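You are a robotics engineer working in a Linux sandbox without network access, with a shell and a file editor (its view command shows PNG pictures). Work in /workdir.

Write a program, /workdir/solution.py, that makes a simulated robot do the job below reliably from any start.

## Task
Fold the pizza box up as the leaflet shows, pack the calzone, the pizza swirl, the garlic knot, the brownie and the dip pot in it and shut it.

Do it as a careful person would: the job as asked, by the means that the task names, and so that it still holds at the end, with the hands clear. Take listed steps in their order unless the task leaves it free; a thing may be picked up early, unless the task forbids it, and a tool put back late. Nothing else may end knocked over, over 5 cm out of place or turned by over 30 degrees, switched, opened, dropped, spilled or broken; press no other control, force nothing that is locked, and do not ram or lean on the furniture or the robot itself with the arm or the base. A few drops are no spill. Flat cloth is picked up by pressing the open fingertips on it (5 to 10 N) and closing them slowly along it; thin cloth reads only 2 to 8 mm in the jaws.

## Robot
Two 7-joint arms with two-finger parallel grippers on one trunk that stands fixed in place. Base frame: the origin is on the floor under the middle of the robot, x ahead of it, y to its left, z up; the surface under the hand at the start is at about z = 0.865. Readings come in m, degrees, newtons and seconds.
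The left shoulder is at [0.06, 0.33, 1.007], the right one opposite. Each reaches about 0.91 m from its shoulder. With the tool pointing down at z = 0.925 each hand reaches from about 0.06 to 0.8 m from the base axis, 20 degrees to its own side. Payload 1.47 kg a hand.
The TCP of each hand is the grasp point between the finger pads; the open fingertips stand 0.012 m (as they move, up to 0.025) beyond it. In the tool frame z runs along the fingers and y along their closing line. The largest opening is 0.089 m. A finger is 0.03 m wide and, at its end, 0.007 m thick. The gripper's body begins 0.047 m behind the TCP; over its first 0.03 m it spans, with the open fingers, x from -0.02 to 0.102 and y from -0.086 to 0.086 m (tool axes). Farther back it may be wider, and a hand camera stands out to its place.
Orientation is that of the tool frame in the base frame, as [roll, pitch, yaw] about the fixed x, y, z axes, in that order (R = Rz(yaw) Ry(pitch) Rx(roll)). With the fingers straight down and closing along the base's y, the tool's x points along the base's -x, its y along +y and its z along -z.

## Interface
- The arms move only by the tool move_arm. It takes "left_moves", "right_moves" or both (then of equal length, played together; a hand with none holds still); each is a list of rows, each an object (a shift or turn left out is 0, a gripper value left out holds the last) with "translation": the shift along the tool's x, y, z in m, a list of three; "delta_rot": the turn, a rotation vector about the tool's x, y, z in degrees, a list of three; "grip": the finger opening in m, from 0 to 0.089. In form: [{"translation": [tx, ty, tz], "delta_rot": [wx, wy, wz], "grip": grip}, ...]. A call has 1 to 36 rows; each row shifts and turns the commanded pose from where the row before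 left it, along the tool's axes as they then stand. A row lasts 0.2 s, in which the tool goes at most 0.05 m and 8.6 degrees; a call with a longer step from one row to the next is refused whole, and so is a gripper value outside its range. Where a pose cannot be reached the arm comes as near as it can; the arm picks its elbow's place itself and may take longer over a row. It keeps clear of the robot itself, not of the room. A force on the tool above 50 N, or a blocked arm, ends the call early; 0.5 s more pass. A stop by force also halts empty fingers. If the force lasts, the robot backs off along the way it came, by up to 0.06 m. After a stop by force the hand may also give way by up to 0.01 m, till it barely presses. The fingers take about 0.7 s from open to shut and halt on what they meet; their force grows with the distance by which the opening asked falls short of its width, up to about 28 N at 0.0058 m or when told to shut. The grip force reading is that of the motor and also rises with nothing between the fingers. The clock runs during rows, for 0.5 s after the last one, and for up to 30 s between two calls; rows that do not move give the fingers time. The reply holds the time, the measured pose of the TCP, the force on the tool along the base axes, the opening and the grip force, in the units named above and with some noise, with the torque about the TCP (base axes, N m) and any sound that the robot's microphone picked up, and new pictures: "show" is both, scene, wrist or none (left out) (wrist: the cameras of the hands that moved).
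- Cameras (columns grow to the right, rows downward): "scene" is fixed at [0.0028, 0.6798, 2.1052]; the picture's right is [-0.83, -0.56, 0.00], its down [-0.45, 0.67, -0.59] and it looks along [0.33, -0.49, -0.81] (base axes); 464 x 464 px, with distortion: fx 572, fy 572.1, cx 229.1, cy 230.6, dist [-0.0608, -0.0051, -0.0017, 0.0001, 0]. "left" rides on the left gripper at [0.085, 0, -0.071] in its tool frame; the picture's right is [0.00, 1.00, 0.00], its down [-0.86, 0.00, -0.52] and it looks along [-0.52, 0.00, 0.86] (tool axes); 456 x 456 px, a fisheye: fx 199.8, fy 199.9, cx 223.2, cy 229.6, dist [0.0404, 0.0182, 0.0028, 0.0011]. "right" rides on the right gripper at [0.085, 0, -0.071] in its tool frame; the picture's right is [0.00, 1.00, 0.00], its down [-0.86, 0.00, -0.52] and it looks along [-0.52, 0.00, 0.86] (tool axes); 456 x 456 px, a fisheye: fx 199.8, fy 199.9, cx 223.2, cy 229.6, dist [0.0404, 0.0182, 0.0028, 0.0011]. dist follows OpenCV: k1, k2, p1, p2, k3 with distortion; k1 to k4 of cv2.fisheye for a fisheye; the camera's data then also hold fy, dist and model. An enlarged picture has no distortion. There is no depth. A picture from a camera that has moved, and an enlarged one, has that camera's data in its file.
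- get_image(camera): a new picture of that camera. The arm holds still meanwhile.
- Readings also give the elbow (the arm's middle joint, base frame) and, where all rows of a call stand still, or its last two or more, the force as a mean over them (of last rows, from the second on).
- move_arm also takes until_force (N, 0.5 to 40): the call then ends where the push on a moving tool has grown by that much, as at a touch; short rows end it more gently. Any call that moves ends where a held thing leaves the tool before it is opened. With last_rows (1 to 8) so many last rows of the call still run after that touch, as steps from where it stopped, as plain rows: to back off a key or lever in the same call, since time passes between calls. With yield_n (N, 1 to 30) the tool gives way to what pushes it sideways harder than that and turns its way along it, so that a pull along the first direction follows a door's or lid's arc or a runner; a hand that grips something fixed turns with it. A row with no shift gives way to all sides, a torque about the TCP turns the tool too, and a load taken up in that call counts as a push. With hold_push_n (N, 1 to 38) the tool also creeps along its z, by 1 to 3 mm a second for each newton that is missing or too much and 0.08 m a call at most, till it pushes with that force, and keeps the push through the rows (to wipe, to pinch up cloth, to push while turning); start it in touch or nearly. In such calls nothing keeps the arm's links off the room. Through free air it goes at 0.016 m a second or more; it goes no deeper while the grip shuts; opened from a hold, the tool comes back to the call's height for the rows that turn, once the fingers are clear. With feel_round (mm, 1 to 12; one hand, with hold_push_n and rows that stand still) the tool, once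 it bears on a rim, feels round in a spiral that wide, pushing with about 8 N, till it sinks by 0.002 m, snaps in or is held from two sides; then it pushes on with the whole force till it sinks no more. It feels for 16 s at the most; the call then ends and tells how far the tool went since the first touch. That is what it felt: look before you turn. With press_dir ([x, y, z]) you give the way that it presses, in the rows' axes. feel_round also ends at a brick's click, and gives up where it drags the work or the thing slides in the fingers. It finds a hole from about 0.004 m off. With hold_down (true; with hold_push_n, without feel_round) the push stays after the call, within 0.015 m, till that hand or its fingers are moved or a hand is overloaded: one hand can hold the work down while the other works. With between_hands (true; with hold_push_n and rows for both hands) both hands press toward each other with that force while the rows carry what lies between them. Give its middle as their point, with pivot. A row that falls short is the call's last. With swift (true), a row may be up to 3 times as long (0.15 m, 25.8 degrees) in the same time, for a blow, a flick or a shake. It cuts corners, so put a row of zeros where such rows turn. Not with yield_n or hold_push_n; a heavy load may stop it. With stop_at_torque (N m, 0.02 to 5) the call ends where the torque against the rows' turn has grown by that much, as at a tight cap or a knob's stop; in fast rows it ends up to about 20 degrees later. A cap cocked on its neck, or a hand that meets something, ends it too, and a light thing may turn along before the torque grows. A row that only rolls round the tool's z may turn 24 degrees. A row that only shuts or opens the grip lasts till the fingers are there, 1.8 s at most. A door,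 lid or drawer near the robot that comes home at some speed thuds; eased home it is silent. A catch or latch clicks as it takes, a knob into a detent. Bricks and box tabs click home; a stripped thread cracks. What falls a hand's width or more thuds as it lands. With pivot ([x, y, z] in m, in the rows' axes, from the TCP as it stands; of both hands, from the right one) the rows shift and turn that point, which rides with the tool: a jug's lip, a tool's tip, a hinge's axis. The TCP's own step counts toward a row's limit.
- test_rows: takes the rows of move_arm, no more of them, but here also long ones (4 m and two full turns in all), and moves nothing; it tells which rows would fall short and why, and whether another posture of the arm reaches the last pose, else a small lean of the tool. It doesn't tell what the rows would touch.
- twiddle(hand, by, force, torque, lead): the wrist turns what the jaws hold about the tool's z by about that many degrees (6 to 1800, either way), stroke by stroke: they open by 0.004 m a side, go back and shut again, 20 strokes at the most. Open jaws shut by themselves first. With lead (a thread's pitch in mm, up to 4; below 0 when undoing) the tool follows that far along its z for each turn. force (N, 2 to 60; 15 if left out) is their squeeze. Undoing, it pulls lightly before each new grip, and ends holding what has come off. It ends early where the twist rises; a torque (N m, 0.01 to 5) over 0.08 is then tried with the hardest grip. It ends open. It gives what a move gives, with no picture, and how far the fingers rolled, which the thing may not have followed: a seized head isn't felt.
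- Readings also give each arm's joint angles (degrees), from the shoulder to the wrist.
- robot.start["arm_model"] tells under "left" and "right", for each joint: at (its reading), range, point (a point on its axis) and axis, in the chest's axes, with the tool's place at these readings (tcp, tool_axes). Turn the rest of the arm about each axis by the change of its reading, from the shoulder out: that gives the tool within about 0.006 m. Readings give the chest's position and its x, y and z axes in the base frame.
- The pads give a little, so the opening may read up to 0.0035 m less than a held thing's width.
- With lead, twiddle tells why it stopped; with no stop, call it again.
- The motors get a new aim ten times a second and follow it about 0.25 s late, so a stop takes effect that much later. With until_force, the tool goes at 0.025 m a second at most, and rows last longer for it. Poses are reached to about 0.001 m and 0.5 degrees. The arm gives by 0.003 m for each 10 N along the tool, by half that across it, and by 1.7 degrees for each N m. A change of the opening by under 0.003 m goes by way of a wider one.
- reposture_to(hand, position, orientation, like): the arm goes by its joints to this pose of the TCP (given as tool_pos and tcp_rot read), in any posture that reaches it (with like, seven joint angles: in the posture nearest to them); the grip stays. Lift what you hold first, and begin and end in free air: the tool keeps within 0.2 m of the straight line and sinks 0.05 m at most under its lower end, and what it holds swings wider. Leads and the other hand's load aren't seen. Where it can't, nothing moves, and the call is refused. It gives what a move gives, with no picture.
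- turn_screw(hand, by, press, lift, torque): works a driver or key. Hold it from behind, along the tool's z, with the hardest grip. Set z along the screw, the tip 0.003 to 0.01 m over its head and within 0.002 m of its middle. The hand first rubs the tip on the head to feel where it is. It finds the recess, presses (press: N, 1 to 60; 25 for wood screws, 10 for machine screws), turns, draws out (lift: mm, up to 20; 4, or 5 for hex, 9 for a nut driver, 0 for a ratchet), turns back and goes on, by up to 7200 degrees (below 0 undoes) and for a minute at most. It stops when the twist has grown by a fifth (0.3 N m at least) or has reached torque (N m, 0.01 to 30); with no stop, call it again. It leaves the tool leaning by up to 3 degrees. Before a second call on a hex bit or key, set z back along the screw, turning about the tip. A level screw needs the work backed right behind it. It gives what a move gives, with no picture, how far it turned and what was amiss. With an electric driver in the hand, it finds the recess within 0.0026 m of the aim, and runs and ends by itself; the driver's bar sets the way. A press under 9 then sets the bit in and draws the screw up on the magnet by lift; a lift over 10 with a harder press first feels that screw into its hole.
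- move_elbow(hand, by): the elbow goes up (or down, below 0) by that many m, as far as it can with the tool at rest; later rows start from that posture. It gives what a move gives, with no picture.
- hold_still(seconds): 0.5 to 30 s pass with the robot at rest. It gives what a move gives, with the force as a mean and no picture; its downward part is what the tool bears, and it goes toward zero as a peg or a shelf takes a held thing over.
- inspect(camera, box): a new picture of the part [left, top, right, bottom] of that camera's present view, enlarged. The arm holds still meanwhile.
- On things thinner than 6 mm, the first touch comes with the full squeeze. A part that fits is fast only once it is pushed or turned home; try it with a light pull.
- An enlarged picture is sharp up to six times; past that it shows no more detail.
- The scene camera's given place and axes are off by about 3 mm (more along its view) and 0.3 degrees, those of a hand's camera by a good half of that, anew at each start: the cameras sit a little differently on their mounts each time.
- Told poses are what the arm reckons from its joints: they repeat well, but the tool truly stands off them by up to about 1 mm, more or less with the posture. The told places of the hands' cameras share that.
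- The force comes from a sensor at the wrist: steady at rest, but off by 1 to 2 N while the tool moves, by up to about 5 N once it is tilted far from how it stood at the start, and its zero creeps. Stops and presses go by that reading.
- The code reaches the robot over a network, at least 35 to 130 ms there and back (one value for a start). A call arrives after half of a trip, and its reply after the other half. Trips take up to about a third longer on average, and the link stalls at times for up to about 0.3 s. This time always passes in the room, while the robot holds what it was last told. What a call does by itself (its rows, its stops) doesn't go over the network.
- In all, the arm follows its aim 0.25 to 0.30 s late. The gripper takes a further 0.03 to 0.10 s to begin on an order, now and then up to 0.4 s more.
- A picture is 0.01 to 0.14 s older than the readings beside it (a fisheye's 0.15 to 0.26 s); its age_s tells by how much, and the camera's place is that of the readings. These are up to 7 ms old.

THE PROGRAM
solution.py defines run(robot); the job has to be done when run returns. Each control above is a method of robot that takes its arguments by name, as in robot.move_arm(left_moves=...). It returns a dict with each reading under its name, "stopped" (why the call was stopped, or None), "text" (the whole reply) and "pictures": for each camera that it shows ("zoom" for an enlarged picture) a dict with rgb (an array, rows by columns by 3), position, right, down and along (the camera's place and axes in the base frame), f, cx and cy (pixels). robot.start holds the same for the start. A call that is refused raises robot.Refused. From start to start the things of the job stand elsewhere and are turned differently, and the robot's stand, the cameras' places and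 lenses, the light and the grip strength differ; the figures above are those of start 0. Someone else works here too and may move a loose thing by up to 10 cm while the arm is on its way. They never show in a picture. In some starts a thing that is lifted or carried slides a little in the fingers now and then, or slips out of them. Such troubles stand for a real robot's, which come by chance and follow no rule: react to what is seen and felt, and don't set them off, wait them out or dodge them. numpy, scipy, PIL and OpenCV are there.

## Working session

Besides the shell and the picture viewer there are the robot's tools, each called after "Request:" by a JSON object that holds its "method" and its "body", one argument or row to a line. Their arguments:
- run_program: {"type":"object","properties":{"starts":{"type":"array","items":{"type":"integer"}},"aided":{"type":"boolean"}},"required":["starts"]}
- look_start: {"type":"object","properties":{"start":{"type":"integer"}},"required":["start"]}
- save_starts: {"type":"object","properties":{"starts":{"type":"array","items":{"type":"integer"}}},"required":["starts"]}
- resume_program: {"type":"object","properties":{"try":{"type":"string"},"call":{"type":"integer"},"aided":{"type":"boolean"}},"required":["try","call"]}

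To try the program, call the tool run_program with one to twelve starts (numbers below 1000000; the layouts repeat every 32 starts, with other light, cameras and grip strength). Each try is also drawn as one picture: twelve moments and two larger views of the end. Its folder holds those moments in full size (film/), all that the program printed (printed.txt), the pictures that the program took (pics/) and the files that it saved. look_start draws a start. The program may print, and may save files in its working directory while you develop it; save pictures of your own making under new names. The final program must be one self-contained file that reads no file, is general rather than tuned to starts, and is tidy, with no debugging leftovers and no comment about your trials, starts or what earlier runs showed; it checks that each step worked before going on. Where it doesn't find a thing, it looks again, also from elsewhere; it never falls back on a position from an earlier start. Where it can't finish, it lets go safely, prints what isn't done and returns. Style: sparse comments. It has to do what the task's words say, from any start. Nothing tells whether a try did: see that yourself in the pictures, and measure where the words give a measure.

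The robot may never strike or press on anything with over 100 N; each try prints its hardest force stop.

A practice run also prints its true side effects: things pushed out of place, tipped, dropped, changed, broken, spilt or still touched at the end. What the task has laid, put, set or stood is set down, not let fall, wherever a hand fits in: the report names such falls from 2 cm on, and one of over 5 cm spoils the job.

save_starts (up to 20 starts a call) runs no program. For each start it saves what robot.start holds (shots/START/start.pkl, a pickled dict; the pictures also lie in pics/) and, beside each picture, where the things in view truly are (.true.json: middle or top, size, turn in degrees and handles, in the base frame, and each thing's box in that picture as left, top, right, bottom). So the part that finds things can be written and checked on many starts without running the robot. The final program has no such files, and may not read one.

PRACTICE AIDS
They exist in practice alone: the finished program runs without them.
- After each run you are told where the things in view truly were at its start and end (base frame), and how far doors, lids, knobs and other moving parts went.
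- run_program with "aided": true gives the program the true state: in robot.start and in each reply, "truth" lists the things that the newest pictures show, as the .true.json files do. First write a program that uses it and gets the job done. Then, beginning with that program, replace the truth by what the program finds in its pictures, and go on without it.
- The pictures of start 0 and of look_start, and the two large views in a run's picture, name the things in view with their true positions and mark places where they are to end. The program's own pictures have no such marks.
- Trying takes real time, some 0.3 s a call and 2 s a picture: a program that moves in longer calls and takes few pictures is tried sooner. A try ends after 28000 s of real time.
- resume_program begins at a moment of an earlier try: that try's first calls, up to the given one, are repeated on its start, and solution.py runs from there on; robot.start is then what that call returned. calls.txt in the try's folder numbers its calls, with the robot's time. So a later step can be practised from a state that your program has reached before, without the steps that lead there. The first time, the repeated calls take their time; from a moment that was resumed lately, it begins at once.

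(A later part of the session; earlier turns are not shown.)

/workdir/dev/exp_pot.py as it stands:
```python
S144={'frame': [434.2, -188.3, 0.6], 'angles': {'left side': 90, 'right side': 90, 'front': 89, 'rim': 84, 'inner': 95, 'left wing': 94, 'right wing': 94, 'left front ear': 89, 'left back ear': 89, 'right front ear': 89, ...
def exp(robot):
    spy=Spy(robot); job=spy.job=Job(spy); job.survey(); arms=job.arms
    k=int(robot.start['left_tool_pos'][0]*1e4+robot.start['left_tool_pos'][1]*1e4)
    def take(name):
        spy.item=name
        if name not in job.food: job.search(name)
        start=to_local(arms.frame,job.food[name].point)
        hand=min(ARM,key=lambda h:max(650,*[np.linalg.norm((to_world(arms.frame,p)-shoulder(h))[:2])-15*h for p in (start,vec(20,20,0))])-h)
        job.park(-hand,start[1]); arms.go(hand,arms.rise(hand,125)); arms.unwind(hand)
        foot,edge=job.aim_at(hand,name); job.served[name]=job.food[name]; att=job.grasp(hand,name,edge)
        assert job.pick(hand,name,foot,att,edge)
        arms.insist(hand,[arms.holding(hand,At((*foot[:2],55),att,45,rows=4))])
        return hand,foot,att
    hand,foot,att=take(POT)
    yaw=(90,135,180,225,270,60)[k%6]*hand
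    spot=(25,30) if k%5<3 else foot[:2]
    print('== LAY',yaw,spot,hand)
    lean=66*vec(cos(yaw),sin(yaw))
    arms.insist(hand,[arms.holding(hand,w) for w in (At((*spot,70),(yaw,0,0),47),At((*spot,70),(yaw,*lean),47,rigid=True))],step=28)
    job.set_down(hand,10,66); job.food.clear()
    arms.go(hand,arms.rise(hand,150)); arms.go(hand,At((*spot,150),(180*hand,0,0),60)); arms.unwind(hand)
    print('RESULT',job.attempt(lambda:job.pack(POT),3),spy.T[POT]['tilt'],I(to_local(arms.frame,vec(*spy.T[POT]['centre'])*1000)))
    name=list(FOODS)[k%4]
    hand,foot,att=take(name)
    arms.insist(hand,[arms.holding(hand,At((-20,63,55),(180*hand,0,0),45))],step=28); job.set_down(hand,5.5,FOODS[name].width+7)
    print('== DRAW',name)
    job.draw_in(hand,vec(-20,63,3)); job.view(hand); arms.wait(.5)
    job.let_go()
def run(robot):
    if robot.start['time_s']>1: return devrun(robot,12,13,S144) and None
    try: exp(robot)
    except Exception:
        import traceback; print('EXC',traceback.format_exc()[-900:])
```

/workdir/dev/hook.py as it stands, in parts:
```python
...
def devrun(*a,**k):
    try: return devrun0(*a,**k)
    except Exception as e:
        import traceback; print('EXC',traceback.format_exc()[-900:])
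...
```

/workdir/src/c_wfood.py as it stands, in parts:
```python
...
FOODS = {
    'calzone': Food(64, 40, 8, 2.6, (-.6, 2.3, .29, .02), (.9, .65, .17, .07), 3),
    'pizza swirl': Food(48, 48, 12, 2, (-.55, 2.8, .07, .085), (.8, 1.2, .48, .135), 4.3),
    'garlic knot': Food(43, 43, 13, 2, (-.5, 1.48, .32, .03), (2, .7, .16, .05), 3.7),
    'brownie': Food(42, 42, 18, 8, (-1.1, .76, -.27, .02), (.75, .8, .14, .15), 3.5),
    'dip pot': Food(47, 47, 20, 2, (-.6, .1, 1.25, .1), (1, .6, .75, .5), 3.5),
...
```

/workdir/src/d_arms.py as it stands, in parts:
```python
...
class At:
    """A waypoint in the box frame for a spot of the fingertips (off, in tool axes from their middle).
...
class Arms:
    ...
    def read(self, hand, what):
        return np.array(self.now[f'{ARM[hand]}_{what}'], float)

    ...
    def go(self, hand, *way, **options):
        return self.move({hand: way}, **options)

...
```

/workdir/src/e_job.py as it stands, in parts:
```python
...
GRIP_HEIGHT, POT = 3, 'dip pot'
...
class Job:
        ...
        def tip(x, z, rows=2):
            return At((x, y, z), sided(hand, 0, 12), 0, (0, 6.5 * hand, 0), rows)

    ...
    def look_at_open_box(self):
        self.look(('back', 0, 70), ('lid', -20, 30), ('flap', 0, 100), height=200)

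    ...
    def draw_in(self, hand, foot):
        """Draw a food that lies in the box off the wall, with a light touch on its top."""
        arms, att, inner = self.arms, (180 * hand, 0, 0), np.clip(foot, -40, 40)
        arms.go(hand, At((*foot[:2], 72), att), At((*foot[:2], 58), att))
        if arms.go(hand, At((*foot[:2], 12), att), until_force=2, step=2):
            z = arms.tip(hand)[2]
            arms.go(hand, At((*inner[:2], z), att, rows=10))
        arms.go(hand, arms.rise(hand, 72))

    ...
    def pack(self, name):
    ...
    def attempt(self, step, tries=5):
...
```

Request:
{"method": "run_program", "body": {
  "starts": [100,101,102,103,105,106,107,108],
  "aided": true
}}

```text
start 100: the program ran to its end; ended at 48 s after 23 calls; force stops 0; side effects: dip pot is still touched; picture: runs/070_start100/film.png
truly, at the start (base frame, m): pizza box middle [0.513, -0.164, 0.866], turned -107.0 degrees; calzone middle [0.489, 0.097, 0.888], turned -174.0 degrees; pizza box inside top [0.514, -0.165, 0.868], turned -107.0 degrees; pizza swirl middle [0.442, 0.25, 0.886], turned 96.0 degrees; garlic knot middle [0.524, 0.25, 0.888], turned 96.0 degrees; brownie middle [0.527, 0.172, 0.887], turned 96.0 degrees; dip pot middle [0.445, 0.17, 0.888], turned 96.0 degrees; pizza box wall top middle [0.376, -0.123, 0.866], turned to -0.0 degrees (shut 90.0, open 0.0); pizza box inner wall middle [0.35, -0.115, 0.866], turned to -0.0 degrees (shut 90.0, open 0.0); pizza box front wall middle [0.402, -0.131, 0.866], turned to -0.0 degrees (shut 90.0, open 0.0); pizza box left front ear middle [0.432, -0.025, 0.866], turned to -0.0 degrees (shut 90.0, open 0.0); pizza box right front ear middle [0.368, -0.236, 0.866], turned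 to -0.0 degrees (shut 90.0, open 0.0); pizza box left side middle [0.545, -0.058, 0.866], turned to 0.0 degrees (shut 90.0, open 0.0); pizza box right side middle [0.48, -0.27, 0.866], turned to 0.0 degrees (shut 90.0, open 0.0); serving board middle [0.487, 0.171, 0.871], turned 92.0 degrees; pizza box back wall middle [0.623, -0.198, 0.866], turned to -0.0 degrees (shut 90.0, open 0.0)
truly, at the end (base frame, m): pizza box middle [0.513, -0.164, 0.866], turned -107.0 degrees; calzone middle [0.489, 0.097, 0.888], turned -174.0 degrees; pizza box inside top [0.514, -0.165, 0.868], turned -107.0 degrees; pizza swirl middle [0.442, 0.25, 0.886], turned 96.0 degrees; garlic knot middle [0.524, 0.25, 0.888], turned 96.0 degrees; brownie middle [0.527, 0.172, 0.887], turned 96.0 degrees; dip pot middle [0.442, 0.17, 0.941], turned 5.0 degrees; serving board middle [0.487, 0.171, 0.871], turned 92.0 degrees; pizza box left front ear middle [0.432, -0.025, 0.866], turned to -0.0 degrees (shut 90.0, open 0.0); kitchen scale tare button middle [0.625, 0.501, 0.884], slid to -0.0 (shut 0.0, open 0.002); slice of bread middle [0.695, 0.14, 0.893], turned -80.0 degrees; pizza box left side middle [0.545, -0.058, 0.866], turned to 0.0 degrees (shut 90.0, open 0.0); kitchen scale middle [0.715, 0.55, 0.874], turned -94.0 degrees; toaster middle [0.882, 0.35, 0.96], turned -90.0 degrees; pizza box inner wall middle [0.35, -0.115, 0.866], turned to -0.0 degrees (shut 90.0, open 0.0); pizza box wall top middle [0.376, -0.123, 0.866], turned to -0.0 degrees (shut 90.0, open 0.0)
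truly, parts that move: pizza box wall top turns from 90 (shut) to 0 (open) degrees: -0 at the start, -0 to -0 on the way, -0 at the end; pizza box inner wall turns from 90 (shut) to 0 (open) degrees: -0 at the start, -0 to -0 on the way, -0 at the end; pizza box front wall turns from 90 (shut) to 0 (open) degrees: -0 at the start, -0 to -0 on the way, -0 at the end; pizza box left front ear turns from 90 (shut) to 0 (open) degrees: -0 at the start, -0 to -0 on the way, -0 at the end; pizza box right front ear turns from 90 (shut) to 0 (open) degrees: -0 at the start, -0 to -0 on the way, -0 at the end; pizza box left side turns from 90 (shut) to 0 (open) degrees: 0 at the start, 0 to 0 on the way, 0 at the end; pizza box right side turns from 90 (shut) to 0 (open) degrees: 0 at the start, 0 to 0 on the way, 0 at the end; pizza box back wall turns from 90 (shut) to 0 (open) degrees: -0 at the start, -0 to -0 on the way, -0 at the end

start 101: the program ran to its end; ended at 167 s after 101 calls; force stops 0; side effects: none; picture: runs/070_start101/film.png
truly, at the start (base frame, m): pizza box middle [0.434, -0.132, 0.866], turned -77.0 degrees; calzone middle [0.344, 0.267, 0.888], turned 5.0 degrees; pizza box inside top [0.436, -0.132, 0.868], turned -77.0 degrees; pizza swirl middle [0.387, 0.114, 0.886], turned -85.0 degrees; garlic knot middle [0.305, 0.115, 0.888], turned -85.0 degrees; brownie middle [0.304, 0.193, 0.887], turned -85.0 degrees; dip pot middle [0.386, 0.194, 0.888], turned -85.0 degrees; serving board middle [0.344, 0.193, 0.871], turned -89.0 degrees; slice of bread middle [0.595, 0.29, 0.893], turned -80.0 degrees; pizza box left side middle [0.409, -0.025, 0.866], turned to 0.0 degrees (shut 90.0, open 0.0); pizza box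 left front ear middle [0.295, -0.052, 0.866], turned to -0.0 degrees (shut 90.0, open 0.0); pizza box front wall middle [0.322, -0.159, 0.866], turned to -0.0 degrees (shut 90.0, open 0.0); pizza box wall top middle [0.295, -0.165, 0.866], turned to -0.0 degrees (shut 90.0, open 0.0); pizza box inner wall middle [0.269, -0.171, 0.866], turned to 0.0 degrees (shut 90.0, open 0.0); pizza box left back ear middle [0.521, 0.001, 0.866], turned to 0.0 degrees (shut 90.0, open 0.0); pizza box back wall middle [0.547, -0.106, 0.866], turned to -0.0 degrees (shut 90.0, open 0.0)
truly, at the end (base frame, m): pizza box middle [0.434, -0.132, 0.866], turned -77.0 degrees; calzone middle [0.4, -0.077, 0.879], turned 13.0 degrees; pizza box inside top [0.436, -0.132, 0.868], turned -77.0 degrees; pizza swirl middle [0.387, 0.114, 0.886], turned -85.0 degrees; garlic knot middle [0.305, 0.115, 0.888], turned -85.0 degrees; brownie middle [0.304, 0.193, 0.887], turned -85.0 degrees; dip pot middle [0.479, -0.085, 0.879], turned 5.0 degrees; pizza box left side middle [0.409, -0.025, 0.866], turned to 0.0 degrees (shut 90.0, open 0.0); pizza box front wall middle [0.322, -0.159, 0.867], turned to 0.0 degrees (shut 90.0, open 0.0); pizza box left front ear middle [0.295, -0.052, 0.867], turned to 0.0 degrees (shut 90.0, open 0.0); pizza box wall top middle [0.295, -0.165, 0.867], turned to -0.0 degrees (shut 90.0, open 0.0); pizza box back wall middle [0.547, -0.106, 0.866], turned to 0.0 degrees (shut 90.0, open 0.0); pizza box left back ear middle [0.521, 0.001, 0.867], turned to 0.0 degrees (shut 90.0, open 0.0); pizza box right side middle [0.46, -0.24, 0.866], turned to 0.0 degrees (shut 90.0, open 0.0); pizza box inner wall middle [0.269, -0.171, 0.867], turned to -0.0 degrees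 (shut 90.0, open 0.0); pizza box right front ear middle [0.345, -0.267, 0.867], turned to -0.0 degrees (shut 90.0, open 0.0)
truly, parts that move: pizza box left side turns from 90 (shut) to 0 (open) degrees: 0 at the start, 0 to 0 on the way, 0 at the end; pizza box left front ear turns from 90 (shut) to 0 (open) degrees: -0 at the start, -0 to -0 on the way, 0 at the end; pizza box front wall turns from 90 (shut) to 0 (open) degrees: -0 at the start, -0 to -0 on the way, 0 at the end; pizza box wall top turns from 90 (shut) to 0 (open) degrees: -0 at the start, -0 to -0 on the way, -0 at the end; pizza box inner wall turns from 90 (shut) to 0 (open) degrees: 0 at the start, 0 to 0 on the way, -0 at the end; pizza box left back ear turns from 90 (shut) to 0 (open) degrees: 0 at the start, 0 to 0 on the way, 0 at the end; pizza box back wall turns from 90 (shut) to 0 (open) degrees: -0 at the start, -0 to -0 on the way, 0 at the end; pizza box right side turns from 90 (shut) to 0 (open) degrees: 0 at the start, 0 to 0 on the way, 0 at the end

start 102: the program ran to its end; ended at 185 s after 106 calls; force stops 0; side effects: none; picture: runs/070_start102/film.png
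truly, at the start (base frame, m): pizza box middle [0.528, -0.212, 0.866], turned -83.0 degrees; calzone middle [0.407, 0.019, 0.888], turned -173.0 degrees; pizza box inside top [0.53, -0.212, 0.868], turned -83.0 degrees; pizza swirl middle [0.358, 0.171, 0.886], turned 97.0 degrees; garlic knot middle [0.44, 0.173, 0.888], turned 97.0 degrees; brownie middle [0.444, 0.095, 0.887], turned 97.0 degrees; dip pot middle [0.362, 0.091, 0.888], turned 97.0 degrees; serving board middle [0.404, 0.093, 0.871], turned 93.0 degrees; pizza box inner wall middle [0.359, -0.232, 0.866], turned to 0.0 degrees (shut 90.0, open 0.0); pizza box wall top middle [0.386, -0.229, 0.866], turned to -0.0 degrees (shut 90.0, open 0.0); pizza box left front ear middle [0.399, -0.117, 0.866], turned to -0.0 degrees (shut 90.0, open 0.0); pizza box front wall middle [0.413, -0.226, 0.866], turned to -0.0 degrees (shut 90.0, open 0.0); pizza box left side middle [0.515, -0.102, 0.866], turned to 0.0 degrees (shut 90.0, open 0.0); pizza box right front ear middle [0.425, -0.336, 0.866], turned to -0.0 degrees (shut 90.0, open 0.0); pizza box right side middle [0.541, -0.322, 0.866], turned to 0.0 degrees (shut 90.0, open 0.0); slice of bread middle [0.645, 0.14, 0.893], turned -80.0 degrees
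truly, at the end (base frame, m): pizza box middle [0.528, -0.212, 0.866], turned -83.0 degrees; calzone middle [0.407, 0.019, 0.888], turned -173.0 degrees; pizza box inside top [0.53, -0.212, 0.868], turned -83.0 degrees; pizza swirl middle [0.358, 0.171, 0.886], turned 97.0 degrees; garlic knot middle [0.44, 0.173, 0.888], turned 97.0 degrees; brownie middle [0.5, -0.155, 0.878], turned 97.0 degrees; dip pot middle [0.576, -0.171, 0.879], turned 7.0 degrees; pizza box left side middle [0.515, -0.102, 0.867], turned to 0.0 degrees (shut 90.0, open 0.0); pizza box front wall middle [0.413, -0.226, 0.867], turned to 0.0 degrees (shut 90.0, open 0.0); pizza box left front ear middle [0.399, -0.117, 0.867], turned to 0.0 degrees (shut 90.0, open 0.0); pizza box wall top middle [0.386, -0.229, 0.867], turned to -0.0 degrees (shut 90.0, open 0.0); pizza box back wall middle [0.643, -0.199, 0.866], turned to 0.0 degrees (shut 90.0, open 0.0); pizza box right side middle [0.541, -0.322, 0.866], turned to 0.0 degrees (shut 90.0, open 0.0); pizza box left back ear middle [0.63, -0.089, 0.867], turned to 0.0 degrees (shut 90.0, open 0.0); pizza box inner wall middle [0.359, -0.232, 0.867], turned to -0.0 degrees (shut 90.0, open 0.0); pizza box right front ear middle [0.425, -0.336, 0.867], turned to -0.0 degrees (shut 90.0, open 0.0)
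truly, parts that move: pizza box inner wall turns from 90 (shut) to 0 (open) degrees: 0 at the start, 0 to 0 on the way, -0 at the end; pizza box wall top turns from 90 (shut) to 0 (open) degrees: -0 at the start, -0 to -0 on the way, -0 at the end; pizza box left front ear turns from 90 (shut) to 0 (open) degrees: -0 at the start, -0 to -0 on the way, 0 at the end; pizza box front wall turns from 90 (shut) to 0 (open) degrees: -0 at the start, -0 to -0 on the way, 0 at the end; pizza box left side turns from 90 (shut) to 0 (open) degrees: 0 at the start, 0 to 0 on the way, 0 at the end; pizza box right front ear turns from 90 (shut) to 0 (open) degrees: -0 at the start, -0 to -0 on the way, -0 at the end; pizza box right side turns from 90 (shut) to 0 (open) degrees: 0 at the start, 0 to 0 on the way, 0 at the end; pizza box left back ear turns from 90 (shut) to 0 (open) degrees: 0 at the start, 0 to 0 on the way, 0 at the end

start 103: the program ran to its end; ended at 42 s after 22 calls; force stops 0; side effects: none; picture: runs/070_start103/film.png
truly, at the start (base frame, m): pizza box middle [0.4, -0.161, 0.866], turned -59.0 degrees; calzone middle [0.393, 0.297, 0.888], turned 2.0 degrees; pizza box inside top [0.401, -0.16, 0.868], turned -59.0 degrees; pizza swirl middle [0.428, 0.141, 0.886], turned -88.0 degrees; garlic knot middle [0.347, 0.146, 0.888], turned -88.0 degrees; brownie middle [0.35, 0.224, 0.887], turned -88.0 degrees; dip pot middle [0.432, 0.221, 0.888], turned -88.0 degrees; pizza box left side middle [0.343, -0.066, 0.866], turned to 0.0 degrees (shut 90.0, open 0.0); pizza box left back ear middle [0.441, -0.007, 0.866], turned to 0.0 degrees (shut 90.0, open 0.0); kitchen scale tare button middle [0.525, 0.601, 0.884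], slid to -0.0 (shut 0.0, open 0.002); pizza box back wall middle [0.499, -0.101, 0.866], turned to -0.0 degrees (shut 90.0, open 0.0); pizza box left lid wing middle [0.544, 0.044, 0.866], turned to 0.0 degrees (shut 90.0, open 0.0); pizza box left front ear middle [0.242, -0.127, 0.866], turned to -0.0 degrees (shut 90.0, open 0.0); pizza box lid middle [0.594, -0.044, 0.866], turned to 0.0 degrees (shut 90.0, open 0.0); pizza box front wall middle [0.301, -0.221, 0.866], turned to -0.0 degrees (shut 90.0, open 0.0); pizza box wall top middle [0.277, -0.235, 0.866], turned to -0.0 degrees (shut 90.0, open 0.0)
truly, at the end (base frame, m): pizza box middle [0.4, -0.161, 0.866], turned -59.0 degrees; calzone middle [0.393, 0.297, 0.888], turned 2.0 degrees; pizza box inside top [0.401, -0.16, 0.868], turned -59.0 degrees; pizza swirl middle [0.428, 0.141, 0.886], turned -88.0 degrees; garlic knot middle [0.347, 0.146, 0.888], turned -88.0 degrees; brownie middle [0.35, 0.224, 0.887], turned -88.0 degrees; dip pot middle [0.404, 0.234, 0.888], turned -85.0 degrees; serving board middle [0.39, 0.223, 0.871], turned -92.0 degrees; slice of bread middle [0.595, 0.24, 0.893], turned -80.0 degrees; pizza box left lid wing middle [0.544, 0.044, 0.866], turned to 0.0 degrees (shut 90.0, open 0.0); pizza box right side middle [0.457, -0.256, 0.866], turned to 0.0 degrees (shut 90.0, open 0.0); pizza box left back ear middle [0.441, -0.007, 0.866], turned to 0.0 degrees (shut 90.0, open 0.0); pizza box right front ear middle [0.357, -0.316, 0.866], turned to -0.0 degrees (shut 90.0, open 0.0); pizza box right back ear middle [0.556, -0.196, 0.866], turned to 0.0 degrees (shut 90.0, open 0.0); wooden board middle [0.685, 0.22, 0.876], turned -2.0 degrees; toaster browning dial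 middle [0.642, 0.42, 0.903], turned to 100.0 degrees (shut 0.0, open 250.0)
truly, parts that move: pizza box left side turns from 90 (shut) to 0 (open) degrees: 0 at the start, 0 to 0 on the way, 0 at the end; pizza box left back ear turns from 90 (shut) to 0 (open) degrees: 0 at the start, 0 to 0 on the way, 0 at the end; kitchen scale tare button slides from 0 (shut) to 2 (open) mm: -0 at the start, -0 to -0 on the way, -0 at the end; pizza box back wall turns from 90 (shut) to 0 (open) degrees: -0 at the start, -0 to -0 on the way, -0 at the end; pizza box left lid wing turns from 90 (shut) to 0 (open) degrees: 0 at the start, 0 to 0 on the way, 0 at the end; pizza box left front ear turns from 90 (shut) to 0 (open) degrees: -0 at the start, -0 to -0 on the way, -0 at the end; pizza box lid turns from 90 (shut) to 0 (open) degrees: 0 at the start, 0 to 0 on the way, 0 at the end; pizza box front wall turns from 90 (shut) to 0 (open) degrees: -0 at the start, -0 to -0 on the way, -0 at the end

start 105: the program ran to its end; ended at 167 s after 96 calls; force stops 0; side effects: none; picture: runs/070_start105/film.png
truly, at the start (base frame, m): pizza box middle [0.507, -0.07, 0.866], turned -82.0 degrees; calzone middle [0.394, 0.334, 0.888], turned 3.0 degrees; pizza box inside top [0.509, -0.07, 0.868], turned -82.0 degrees; pizza swirl middle [0.434, 0.18, 0.886], turned -87.0 degrees; garlic knot middle [0.352, 0.182, 0.888], turned -87.0 degrees; brownie middle [0.353, 0.26, 0.887], turned -87.0 degrees; dip pot middle [0.435, 0.26, 0.888], turned -87.0 degrees; pizza box front wall middle [0.392, -0.087, 0.866], turned to -0.0 degrees (shut 90.0, open 0.0); pizza box wall top middle [0.365, -0.091, 0.866], turned to -0.0 degrees (shut 90.0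, open 0.0); serving board middle [0.393, 0.26, 0.871], turned -91.0 degrees; pizza box inner wall middle [0.339, -0.095, 0.866], turned to 0.0 degrees (shut 90.0, open 0.0); pizza box left front ear middle [0.375, 0.022, 0.866], turned to -0.0 degrees (shut 90.0, open 0.0); pizza box right front ear middle [0.407, -0.197, 0.866], turned to -0.0 degrees (shut 90.0, open 0.0); pizza box left side middle [0.491, 0.039, 0.866], turned to 0.0 degrees (shut 90.0, open 0.0); pizza box right side middle [0.523, -0.18, 0.866], turned to 0.0 degrees (shut 90.0, open 0.0); pizza box back wall middle [0.622, -0.054, 0.866], turned to -0.0 degrees (shut 90.0, open 0.0)
truly, at the end (base frame, m): pizza box middle [0.507, -0.07, 0.866], turned -82.0 degrees; calzone middle [0.394, 0.334, 0.888], turned 3.0 degrees; pizza box inside top [0.509, -0.07, 0.868], turned -82.0 degrees; pizza swirl middle [0.476, -0.011, 0.877], turned -87.0 degrees; garlic knot middle [0.351, 0.182, 0.888], turned -87.0 degrees; brownie middle [0.353, 0.26, 0.887], turned -87.0 degrees; dip pot middle [0.556, -0.026, 0.879], turned 0.0 degrees; pizza box left side middle [0.491, 0.039, 0.867], turned to 0.0 degrees (shut 90.0, open 0.0); pizza box front wall middle [0.392, -0.087, 0.867], turned to 0.0 degrees (shut 90.0, open 0.0); pizza box left front ear middle [0.375, 0.022, 0.867], turned to 0.0 degrees (shut 90.0, open 0.0); pizza box wall top middle [0.365, -0.091, 0.867], turned to -0.0 degrees (shut 90.0, open 0.0); pizza box back wall middle [0.622, -0.054, 0.866], turned to 0.0 degrees (shut 90.0, open 0.0); pizza box left back ear middle [0.605, 0.056, 0.867], turned to 0.0 degrees (shut 90.0, open 0.0); pizza box right side middle [0.523, -0.18, 0.866], turned to 0.0 degrees (shut 90.0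, open 0.0); pizza box inner wall middle [0.339, -0.095, 0.867], turned to -0.0 degrees (shut 90.0, open 0.0); pizza box right front ear middle [0.407, -0.197, 0.867], turned to -0.0 degrees (shut 90.0, open 0.0)
truly, parts that move: pizza box front wall turns from 90 (shut) to 0 (open) degrees: -0 at the start, -0 to -0 on the way, 0 at the end; pizza box wall top turns from 90 (shut) to 0 (open) degrees: -0 at the start, -0 to -0 on the way, -0 at the end; pizza box inner wall turns from 90 (shut) to 0 (open) degrees: 0 at the start, 0 to 0 on the way, -0 at the end; pizza box left front ear turns from 90 (shut) to 0 (open) degrees: -0 at the start, -0 to -0 on the way, 0 at the end; pizza box right front ear turns from 90 (shut) to 0 (open) degrees: -0 at the start, -0 to -0 on the way, -0 at the end; pizza box left side turns from 90 (shut) to 0 (open) degrees: 0 at the start, 0 to 0 on the way, 0 at the end; pizza box right side turns from 90 (shut) to 0 (open) degrees: 0 at the start, 0 to 0 on the way, 0 at the end; pizza box back wall turns from 90 (shut) to 0 (open) degrees: -0 at the start, -0 to -0 on the way, 0 at the end

start 106: the program ran to its end; ended at 50 s after 24 calls; force stops 0; side effects: dip pot is still touched; picture: runs/070_start106/film.png
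truly, at the start (base frame, m): pizza box middle [0.481, -0.191, 0.866], turned -99.0 degrees; calzone middle [0.394, 0.072, 0.888], turned -162.0 degrees; pizza box inside top [0.482, -0.191, 0.868], turned -99.0 degrees; pizza swirl middle [0.318, 0.212, 0.886], turned 108.0 degrees; garlic knot middle [0.398, 0.23, 0.888], turned 108.0 degrees; brownie middle [0.416, 0.154, 0.887], turned 108.0 degrees; dip pot middle [0.337, 0.134, 0.888], turned 108.0 degrees; pizza box left front ear middle [0.382, -0.063, 0.866], turned to -0.0 degrees (shut 90.0, open 0.0); serving board middle [0.377, 0.144, 0.871], turned 104.0 degrees; pizza box front wall middle [0.366, -0.172, 0.866], turned to -0.0 degrees (shut 90.0, open 0.0); pizza box wall top middle [0.339, -0.168, 0.866], turned to -0.0 degrees (shut 90.0, open 0.0); pizza box left side middle [0.498, -0.081, 0.866], turned to 0.0 degrees (shut 90.0, open 0.0); pizza box inner wall middle [0.313, -0.163, 0.866], turned to 0.0 degrees (shut 90.0, open 0.0); pizza box right front ear middle [0.347, -0.281, 0.866], turned to -0.0 degrees (shut 90.0, open 0.0); pizza box left back ear middle [0.612, -0.1, 0.866], turned to 0.0 degrees (shut 90.0, open 0.0); slice of bread middle [0.595, 0.19, 0.893], turned -80.0 degrees
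truly, at the end (base frame, m): pizza box middle [0.481, -0.191, 0.866], turned -99.0 degrees; calzone middle [0.394, 0.072, 0.888], turned -162.0 degrees; pizza box inside top [0.482, -0.191, 0.868], turned -99.0 degrees; pizza swirl middle [0.318, 0.212, 0.886], turned 108.0 degrees; garlic knot middle [0.398, 0.23, 0.888], turned 108.0 degrees; brownie middle [0.416, 0.154, 0.887], turned 108.0 degrees; dip pot middle [0.335, 0.133, 0.937], turned 14.0 degrees; serving board middle [0.377, 0.144, 0.871], turned 104.0 degrees; pizza box left front ear middle [0.382, -0.063, 0.866], turned to -0.0 degrees (shut 90.0, open 0.0); toaster cancel button middle [0.645, 0.43, 0.903], slid to -0.0 (shut 0.0, open 0.002); toaster browning dial middle [0.642, 0.37, 0.903], turned to 100.0 degrees (shut 0.0, open 250.0); toaster lever middle [0.751, 0.4, 0.991], slid to -0.0 (shut 0.0, open 0.076); slice of bread middle [0.595, 0.19, 0.893], turned -80.0 degrees; pizza box left side middle [0.498, -0.081, 0.866], turned to 0.0 degrees (shut 90.0, open 0.0); kitchen scale middle [0.615, 0.6, 0.874], turned -94.0 degrees; toaster middle [0.782, 0.4, 0.96], turned -90.0 degrees
truly, parts that move: pizza box left front ear turns from 90 (shut) to 0 (open) degrees: -0 at the start, -0 to -0 on the way, -0 at the end; pizza box front wall turns from 90 (shut) to 0 (open) degrees: -0 at the start, -0 to -0 on the way, -0 at the end; pizza box wall top turns from 90 (shut) to 0 (open) degrees: -0 at the start, -0 to -0 on the way, -0 at the end; pizza box left side turns from 90 (shut) to 0 (open) degrees: 0 at the start, 0 to 0 on the way, 0 at the end; pizza box inner wall turns from 90 (shut) to 0 (open) degrees: 0 at the start, 0 to 0 on the way, 0 at the end; pizza box right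 front ear turns from 90 (shut) to 0 (open) degrees: -0 at the start, -0 to -0 on the way, -0 at the end; pizza box left back ear turns from 90 (shut) to 0 (open) degrees: 0 at the start, 0 to 0 on the way, 0 at the end; pizza box right side turns from 90 (shut) to 0 (open) degrees: 0 at the start, 0 to 0 on the way, 0 at the end

start 107: the program ran to its end; ended at 189 s after 106 calls; force stops 0; side effects: none; picture: runs/070_start107/film.png
truly, at the start (base frame, m): pizza box middle [0.474, -0.239, 0.866], turned -66.0 degrees; calzone middle [0.406, 0.126, 0.888], turned 2.0 degrees; pizza box inside top [0.475, -0.238, 0.868], turned -66.0 degrees; pizza swirl middle [0.442, -0.029, 0.886], turned -88.0 degrees; garlic knot middle [0.36, -0.024, 0.888], turned -88.0 degrees; brownie middle [0.363, 0.054, 0.887], turned -88.0 degrees; dip pot middle [0.445, 0.051, 0.888], turned -88.0 degrees; pizza box left front ear middle [0.322, -0.185, 0.866], turned to -0.0 degrees (shut 90.0, open 0.0); pizza box front wall middle [0.368, -0.285, 0.866], turned to -0.0 degrees (shut 90.0, open 0.0); pizza box wall top middle [0.343, -0.296, 0.866], turned to -0.0 degrees (shut 90.0, open 0.0); pizza box inner wall middle [0.318, -0.307, 0.866], turned to -0.0 degrees (shut 90.0, open 0.0); pizza box left side middle [0.429, -0.137, 0.866], turned to 0.0 degrees (shut 90.0, open 0.0); serving board middle [0.403, 0.053, 0.871], turned -92.0 degrees; pizza box right front ear middle [0.411, -0.387, 0.866], turned to -0.0 degrees (shut 90.0, open 0.0); pizza box left back ear middle [0.534, -0.091, 0.866], turned to 0.0 degrees (shut 90.0, open 0.0); pizza box right side middle [0.518, -0.34, 0.866], turned to 0.0 degrees (shut 90.0, open 0.0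)
truly, at the end (base frame, m): pizza box middle [0.474, -0.239, 0.866], turned -66.0 degrees; calzone middle [0.406, 0.126, 0.888], turned 2.0 degrees; pizza box inside top [0.475, -0.238, 0.868], turned -66.0 degrees; pizza swirl middle [0.429, -0.19, 0.877], turned -88.0 degrees; garlic knot middle [0.36, -0.024, 0.888], turned -88.0 degrees; brownie middle [0.363, 0.054, 0.887], turned -88.0 degrees; dip pot middle [0.509, -0.184, 0.879], turned 160.0 degrees; pizza box left side middle [0.429, -0.137, 0.867], turned to 0.0 degrees (shut 90.0, open 0.0); pizza box front wall middle [0.368, -0.285, 0.867], turned to 0.0 degrees (shut 90.0, open 0.0); pizza box left front ear middle [0.322, -0.185, 0.867], turned to -0.0 degrees (shut 90.0, open 0.0); pizza box wall top middle [0.343, -0.296, 0.867], turned to -0.0 degrees (shut 90.0, open 0.0); pizza box back wall middle [0.58, -0.192, 0.867], turned to 0.0 degrees (shut 90.0, open 0.0); pizza box left back ear middle [0.534, -0.091, 0.867], turned to 0.0 degrees (shut 90.0, open 0.0); pizza box right side middle [0.518, -0.34, 0.867], turned to 0.0 degrees (shut 90.0, open 0.0); pizza box inner wall middle [0.318, -0.307, 0.867], turned to -0.0 degrees (shut 90.0, open 0.0); pizza box right front ear middle [0.411, -0.387, 0.867], turned to -0.0 degrees (shut 90.0, open 0.0)
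truly, parts that move: pizza box left front ear turns from 90 (shut) to 0 (open) degrees: -0 at the start, -0 to -0 on the way, -0 at the end; pizza box front wall turns from 90 (shut) to 0 (open) degrees: -0 at the start, -0 to -0 on the way, 0 at the end; pizza box wall top turns from 90 (shut) to 0 (open) degrees: -0 at the start, -0 to -0 on the way, -0 at the end; pizza box inner wall turns from 90 (shut) to 0 (open) degrees: -0 at the start, -0 to -0 on the way, -0 at the end; pizza box left side turns from 90 (shut) to 0 (open) degrees: 0 at the start, 0 to 0 on the way, 0 at the end; pizza box right front ear turns from 90 (shut) to 0 (open) degrees: -0 at the start, -0 to -0 on the way, -0 at the end; pizza box left back ear turns from 90 (shut) to 0 (open) degrees: 0 at the start, 0 to 0 on the way, 0 at the end; pizza box right side turns from 90 (shut) to 0 (open) degrees: 0 at the start, 0 to 0 on the way, 0 at the end

start 108: the program ran to its end; ended at 180 s after 104 calls; force stops 0; side effects: none; picture: runs/070_start108/film.png
truly, at the start (base frame, m): pizza box middle [0.551, -0.32, 0.866], turned -75.0 degrees; calzone middle [0.5, 0.069, 0.888], turned 19.0 degrees; pizza box inside top [0.552, -0.32, 0.868], turned -75.0 degrees; pizza swirl middle [0.58, -0.068, 0.886], turned -71.0 degrees; garlic knot middle [0.501, -0.088, 0.888], turned -71.0 degrees; brownie middle [0.48, -0.012, 0.887], turned -71.0 degrees; dip pot middle [0.56, 0.009, 0.888], turned -71.0 degrees; pizza box left front ear middle [0.409, -0.243, 0.866], turned to -0.0 degrees (shut 90.0, open 0.0); pizza box inner wall middle [0.386, -0.363, 0.866], turned to -0.0 degrees (shut 90.0, open 0.0); pizza box wall top middle [0.412, -0.356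, 0.866], turned to -0.0 degrees (shut 90.0, open 0.0); pizza box front wall middle [0.439, -0.349, 0.866], turned to -0.0 degrees (shut 90.0, open 0.0); pizza box left side middle [0.523, -0.213, 0.866], turned to 0.0 degrees (shut 90.0, open 0.0); pizza box right front ear middle [0.465, -0.457, 0.866], turned to -0.0 degrees (shut 90.0, open 0.0); serving board middle [0.519, -0.002, 0.871], turned -75.0 degrees; pizza box right side middle [0.578, -0.427, 0.866], turned to 0.0 degrees (shut 90.0, open 0.0); pizza box left back ear middle [0.634, -0.184, 0.866], turned to 0.0 degrees (shut 90.0, open 0.0)
truly, at the end (base frame, m): pizza box middle [0.551, -0.32, 0.866], turned -75.0 degrees; calzone middle [0.5, 0.069, 0.888], turned 19.0 degrees; pizza box inside top [0.552, -0.32, 0.868], turned -75.0 degrees; pizza swirl middle [0.516, -0.266, 0.877], turned -70.0 degrees; garlic knot middle [0.501, -0.088, 0.888], turned -71.0 degrees; brownie middle [0.48, -0.012, 0.887], turned -71.0 degrees; dip pot middle [0.596, -0.271, 0.879], turned 158.0 degrees; pizza box left side middle [0.523, -0.213, 0.867], turned to 0.0 degrees (shut 90.0, open 0.0); pizza box front wall middle [0.439, -0.349, 0.867], turned to 0.0 degrees (shut 90.0, open 0.0); pizza box left front ear middle [0.409, -0.243, 0.867], turned to 0.0 degrees (shut 90.0, open 0.0); pizza box wall top middle [0.412, -0.356, 0.867], turned to -0.0 degrees (shut 90.0, open 0.0); pizza box back wall middle [0.663, -0.291, 0.866], turned to 0.0 degrees (shut 90.0, open 0.0); pizza box left back ear middle [0.634, -0.184, 0.867], turned to 0.0 degrees (shut 90.0, open 0.0); pizza box right side middle [0.578, -0.427, 0.867], turned to 0.0 degrees (shut 90.0, open 0.0); pizza box inner wall middle [0.386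, -0.363, 0.867], turned to -0.0 degrees (shut 90.0, open 0.0); pizza box right front ear middle [0.465, -0.457, 0.867], turned to -0.0 degrees (shut 90.0, open 0.0)
truly, parts that move: pizza box left front ear turns from 90 (shut) to 0 (open) degrees: -0 at the start, -0 to -0 on the way, 0 at the end; pizza box inner wall turns from 90 (shut) to 0 (open) degrees: -0 at the start, -0 to -0 on the way, -0 at the end; pizza box wall top turns from 90 (shut) to 0 (open) degrees: -0 at the start, -0 to -0 on the way, -0 at the end; pizza box front wall turns from 90 (shut) to 0 (open) degrees: -0 at the start, -0 to -0 on the way, 0 at the end; pizza box left side turns from 90 (shut) to 0 (open) degrees: 0 at the start, 0 to 0 on the way, 0 at the end; pizza box right front ear turns from 90 (shut) to 0 (open) degrees: -0 at the start, -0 to -0 on the way, -0 at the end; pizza box right side turns from 90 (shut) to 0 (open) degrees: 0 at the start, 0 to 0 on the way, 0 at the end; pizza box left back ear turns from 90 (shut) to 0 (open) degrees: 0 at the start, 0 to 0 on the way, 0 at the end
```

```bash
cd /workdir; for s in 100 103 106; do echo "-- $s"; grep -v "^STATE" runs/070_start$s/log.txt | grep "^#\|^==\|Failed\|Error" | tail -4 | cut -c1-260; done; for s in 101 102 105 107 108; do echo "-- $s"; grep "^== LAY\|RESULT\|CHECK\|EXC\|not to be" runs/070_start$s/log.txt | tr '\n' ' '; echo;  grep -A8 "^== DRAW" runs/070_start$s/log.txt | grep "^#\|==" | sed -n '1p;3,6p'| cut -c1-130; done; grep -v "^STATE" runs/070_start107/log.txt | awk '/^== LAY/{p=1} p' | head -48 | cut -c1-150
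```

```text
-- 100
== LAY -270 [-162.3  299.4] -1
#23 t48 R(-163,298,67)a(-287,4,13)F(0,0,0)g46f6.4 box(0,0,0) dip(-164,299,76)t14 d53(52) !! right hand out of reach, approached as far as the arm can: row 15 (row 15: the arm is stretched; short by 0.003 m and 7.0 degrees)
    raise Failed(stopped or 'a pose was out of reach')
<run_path>.Failed: a pose was out of reach
-- 103
#20 t39 L(208,336,42)a(226,0,0)F(0,0,0)g60f0.2 box(1,1,0) dip(209,336,23)
#21 t41 L(208,335,32)a(226,0,0)F(0,0,0)g60f0.1 box(1,1,0) dip(209,336,23) !! touch 
#22 t42 L(208,336,64)a(226,0,0)F(0,0,0)g60f0.1 box(1,1,0) dip(209,336,23)
AssertionError
-- 106
#23 t49 R(-193,293,66)a(-279,5,35)F(0,0,0)g46f5.8 box(1,-2,0) dip(-193,298,73)t36 d98(53) !! right hand out of reach, approached as far as the arm can: row 18 (row 18: the arm is stretched; short by 0.004 m and 7.0 degrees)
#24 t50 R(-194,292,65)a(-279,6,35)F(0,0,0)g46f6.4 box(1,-2,0) dip(-194,296,72)t36 d95(53) !! right hand out of reach, approached as far as the arm can: row 1 (row 1: the arm is stretched; short by 0.003 m and 1.0 degrees)
    raise Failed(stopped or 'a pose was out of reach')
<run_path>.Failed: a pose was out of reach
-- 101
== LAY 270 [ 29.1 327. ] 1    CHECK FAILED RESULT True 0 (54,36,14) 
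== DRAW calzone
#93 t157 L(-21,62,25)a(193,0,0)F(0,0,0)g0f21.2 box(-1,0,0) cal(-21,63,14) wall93 !! touch 
#94 t160 L(-20,41,25)a(193,0,0)F(0,0,0)g0f21.2 box(-1,0,0) cal(-21,62,14) wall93
#95 t161 L(-20,40,72)a(193,0,0)F(0,0,0)g0f21.8 box(-1,0,0) cal(-21,62,14) wall93
#97 t162 L(-20,41,72)a(193,0,0)F(0,0,0)g0f20.9 R(-10,-235,199)a(-167,0,0)F(0,0,0)g60f0.0 box(-1,0,0) cal(-21,62,14) wall93
-- 102
== LAY -135 [-127.5  319.6] -1    CHECK FAILED RESULT True 0 (53,35,14) 
== DRAW brownie
#98 t176 R(-20,63,23)a(-173,0,0)F(0,0,1)g0f21.0 box(1,0,0) bro(-20,62,13) !! touch 
#99 t178 R(-20,40,23)a(-174,0,0)F(0,0,0)g0f21.4 box(1,0,0) bro(-20,60,13)
#100 t179 R(-21,40,72)a(-174,0,0)F(0,0,0)g0f21.3 box(1,0,0) bro(-20,60,13)
#102 t180 L(-61,605,220)a(187,0,0)F(0,0,0)g60f0.0 R(-21,40,72)a(-174,0,0)F(0,0,0)g0f21.4 box(1,0,0) bro(-20,60,13)
-- 105
== LAY 135 (25, 30) 1    CHECK FAILED RESULT True 0 (55,36,14) 
== DRAW pizza swirl
#88 t158 L(-20,64,22)a(189,0,0)F(0,0,0)g0f17.5 box(0,0,-1) piz(-22,64,12) !! touch 
#89 t161 L(-20,39,22)a(188,0,0)F(0,0,0)g0f17.1 box(0,0,-1) piz(-22,63,12)
#90 t162 L(-20,40,73)a(189,0,0)F(0,0,0)g0f17.4 box(0,0,-1) piz(-22,63,12)
#92 t163 L(-20,40,72)a(188,0,0)F(0,0,0)g0f16.9 R(-10,-235,200)a(-172,0,0)F(0,0,0)g60f0.1 box(0,0,-1) piz(-22,63,12)
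-- 107
== LAY -60 (25, 30) -1    CHECK FAILED RESULT True 0 (55,36,14) 
== DRAW pizza swirl
#98 t180 R(-20,63,22)a(-156,0,0)F(-1,0,0)g0f22.4 box(1,0,0) piz(-21,63,12) !! touch 
#99 t182 R(-19,40,22)a(-156,0,0)F(0,0,0)g0f22.5 box(1,0,0) piz(-21,63,12)
#100 t184 R(-20,40,73)a(-156,0,0)F(0,0,0)g0f22.6 box(1,0,0) piz(-21,63,12)
#102 t185 L(-61,514,220)a(204,0,0)F(0,0,0)g60f0.2 R(-20,41,73)a(-156,0,0)F(0,0,0)g0f22.6 box(1,0,0) piz(-21,63,12)
-- 108
== LAY -225 (25, 30) -1    CHECK FAILED RESULT True 0 (56,36,14) 
== DRAW pizza swirl
#96 t171 R(-20,62,22)a(-165,0,0)F(0,-1,0)g0f22.1 box(0,0,0) piz(-21,63,12) !! touch 
#97 t173 R(-21,41,22)a(-166,0,0)F(0,0,0)g0f23.0 box(0,0,0) piz(-20,61,12)
#98 t174 R(-21,41,72)a(-166,0,0)F(0,-1,0)g0f23.2 box(0,0,0) piz(-20,61,12)
#100 t175 L(-60,546,220)a(194,0,0)F(0,0,0)g60f0.1 R(-21,41,72)a(-166,0,0)F(0,-1,0)g0f22.6 box(0,0,0) piz(-20,61,12)
== LAY -60 (25, 30) -1
#24 t51 R(25,29,69)a(-36,53,-39)F(-2,0,-1)g46f7.4 box(1,0,0) dip(28,23,73)t66
#25 t54 R(25,29,21)a(-36,53,-39)F(-2,0,-1)g46f7.5 box(1,0,0) dip(28,23,26)t70 !! touch 
#26 t57 R(27,26,77)a(-36,53,-39)F(-1,-1,-1)g66f0.1 box(1,0,0) dip(32,19,24)t76
#27 t58 R(27,26,150)a(-36,53,-39)F(-2,0,-1)g66f0.0 box(1,0,0) dip(32,19,24)t76
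#28 t62 R(25,30,150)a(-157,0,0)F(0,0,0)g60f0.0 box(1,0,0) dip(32,19,24)t76
#29 t64 L(-61,588,220)a(204,0,0)F(0,0,0)g60f0.1 R(25,29,149)a(-156,0,0)F(0,0,0)g60f0.1 box(1,0,0) dip(32,19,24)t76 REPOSTURE (17,-7,0,113,0,74,-7)(13,
== 16 pack the dip pot
#30 t66 R(-11,-235,200)a(-157,0,0)F(0,0,0)g60f0.1 box(1,0,0) dip(32,19,24)t76 wall98
#31 t68 L(17,364,185)a(204,0,0)F(0,0,0)g80f0.0 box(1,0,0) dip(32,19,24)t76 wall99
SPY 32 cal0.77(-1,4) bro0.76(4,5) gar0.71(-1,3) piz0.63(0,0)
#33 t72 L(-106,80,186)a(204,0,0)F(0,0,0)g80f0.0 box(1,0,0) dip(32,19,24)t76 wall99
SPY 34 gar0.89(0,0) piz0.86(0,-1) bro0.82(3,-3)
#35 t77 L(85,520,185)a(204,0,0)F(0,0,0)g80f0.1 box(1,0,0) dip(32,19,24)t76 wall99
SPY 36 cal0.88(-2,5) bro0.88(3,16)
#37 t80 L(-35,246,185)a(204,0,0)F(0,0,0)g80f0.0 box(1,0,0) dip(32,19,24)t76 wall99
SPY 38 cal0.95(-1,4) piz0.91(0,1) bro0.91(3,0) gar0.90(-1,1)
#39 t83 L(-61,315,220)a(204,0,0)F(0,0,0)g60f0.0 box(1,0,0) dip(32,19,24)t76 wall99
#40 t84 R(-11,-235,200)a(-156,0,0)F(0,0,0)g60f0.1 box(1,0,0) dip(32,19,24)t76 wall99
#41 t86 R(-45,5,105)a(-156,0,0)F(-1,0,0)g76f0.1 box(1,0,0) dip(32,19,24)t76
SPY 42
AIM None
#43 t88 R(-45,5,105)a(-156,0,0)F(0,0,0)g80f0.1 box(1,0,0) dip(32,19,24)t76
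#45 t90 R(-50,12,105)a(-156,0,0)F(0,0,0)g80f0.1 box(1,0,0) dip(32,19,24)t76
#47 t91 R(-90,70,105)a(-156,0,0)F(-1,0,0)g80f0.0 box(1,0,0) dip(32,19,24)t76
#49 t93 R(-11,-47,104)a(-156,0,0)F(-1,0,0)g80f0.0 box(1,0,0) dip(32,19,24)t76
#51 t96 R(34,12,66)a(-212,0,0)F(0,0,0)g60f0.1 box(1,0,0) dip(32,19,24)t76
#52 t99 R(34,12,12)a(-212,0,0)F(0,0,0)g60f0.0 box(1,0,0) dip(32,19,24)t76
#53 t101 R(34,12,15)a(-212,0,0)F(0,0,0)g46f7.8 box(1,0,0) dip(30,19,25)t76
#54 t102 L(-61,315,220)a(204,0,0)F(0,0,0)g60f0.0 R(34,12,15)a(-212,0,0)F(0,0,0)g46f7.7 box(1,0,0) dip(30,19,25)t76
#55 t103 L(-61,315,220)a(204,0,0)F(0,0,0)g60f0.1 R(34,12,15)a(-212,0,0)F(0,0,0)g46f7.8 box(1,0,0) dip(30,19,25)t76
#56 t110 R(91,276,46)a(-66,18,-41)F(-1,0,-1)g46f8.3 box(1,0,0) dip(90,264,47)t31
#57 t112 R(91,276,29)a(-66,18,-41)F(0,0,0)g46f8.0 box(1,0,0) dip(91,264,31)t30 !! touch 
#58 t115 R(91,274,77)a(-66,18,-41)F(-1,-1,0)g62f0.1 box(1,0,0) dip(92,263,23)
   CHECK FAILED
== 16 pack the dip pot
#59 t117 L(-61,586,219)a(204,0,0)F(0,0,0)g60f0.1 box(1,0,0) dip(92,263,23)
#60 t118 R(91,275,125)a(-67,18,-41)F(0,0,0)g62f0.0 box(1,0,0) dip(92,263,23)
#61 t120 L(-61,586,220)a(204,0,0)F(0,0,0)g60f0.0 R(91,275,125)a(-66,18,-41)F(0,-1,0)g62f0.1 box(1,0,0) dip(92,263,23) REPOSTURE (22,10,0,113,0,54,-91)
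#62 t124 R(6,276,105)a(-157,0,0)F(0,0,0)g76f0.2 box(1,0,0) dip(92,263,23)
SPY 63 dip1.01(0,-1) piz0.94(1,0) gar0.91(-1,1) cal0.83(1,4) bro0.81(9,-2)
#64 t125 R(92,263,71)a(-141,0,0)F(0,0,0)g76f0.2 box(1,0,0) dip(92,263,23)
SPY 65 dip1.03(1,0) cal0.87(3,5) gar0.73(3,4) piz0.59(-3,5)
AIM (array([ 91.4, 262.6,  12. ]), 0)
#66 t127 R(92,262,41)a(-142,0,0)F(0,0,0)g60f0.1 box(1,0,0) dip(92,263,23)
#67 t130 R(91,262,13)a(-142,0,0)F(0,0,0)g60f0.0 box(1,0,0) dip(92,263,23) !! touch 
#68 t132 R(92,263,17)a(-141,0,0)F(-1,0,2)g46f7.5 box(1,0,0) dip(92,263,23)
#69 t133 L(-61,586,220)a(204,0,0)F(0,0,0)g60f0.0 R(92,263,17)a(-141,0,0)F(0,0,2)g46f7.7 box(1,0,0) dip(92,263,23)
```

```bash
cd /workdir; python - <<'E'
def sub(p,*pairs):
    s=open(p).read()
    for a,b in pairs:
        assert s.count(a)==1,a
        s=s.replace(a,b)
    open(p,'w').write(s)
sub('src/e_job.py',
('''            z = arms.tip(hand)[2]
            arms.go(hand, At((*inner[:2], z), att, rows=10))
''','''            z = arms.tip(hand)[2] - 3.5
            arms.go(hand, At((*foot[:2], z), att, rows=3), At((*inner[:2], z), att, rows=10))
'''))
s=open('dev/exp_pot.py').read()
i,j=s.index("    hand,foot,att=take(POT)"),s.index("    name=list(FOODS)[k%4]")
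s=s[:i]+"    name=list(FOODS)[int(np.argmin([abs(arms.frame[0]-x) for x in (434,507,528,474)]))]\n"+s[j+len("    name=list(FOODS)[k%4]\n"):]
s=s.replace("devrun(robot,12,13,S144)","devrun(robot,12,12,S144)")
s=s.replace("def run(robot):\n","def run(robot):\n    if robot.start['time_s']>1: globals()['FOODS_']=1; Job.steps=lambda self:[('x',None)]*12+[('pack',lambda:self.look_at_open_box() or self.attempt(lambda:self.pack('calzone'),5) or True)]\n")
open('dev/exp_draw.py','w').write(s)
E
./mk dev/exp_draw.py
```

```text
(no output)
```

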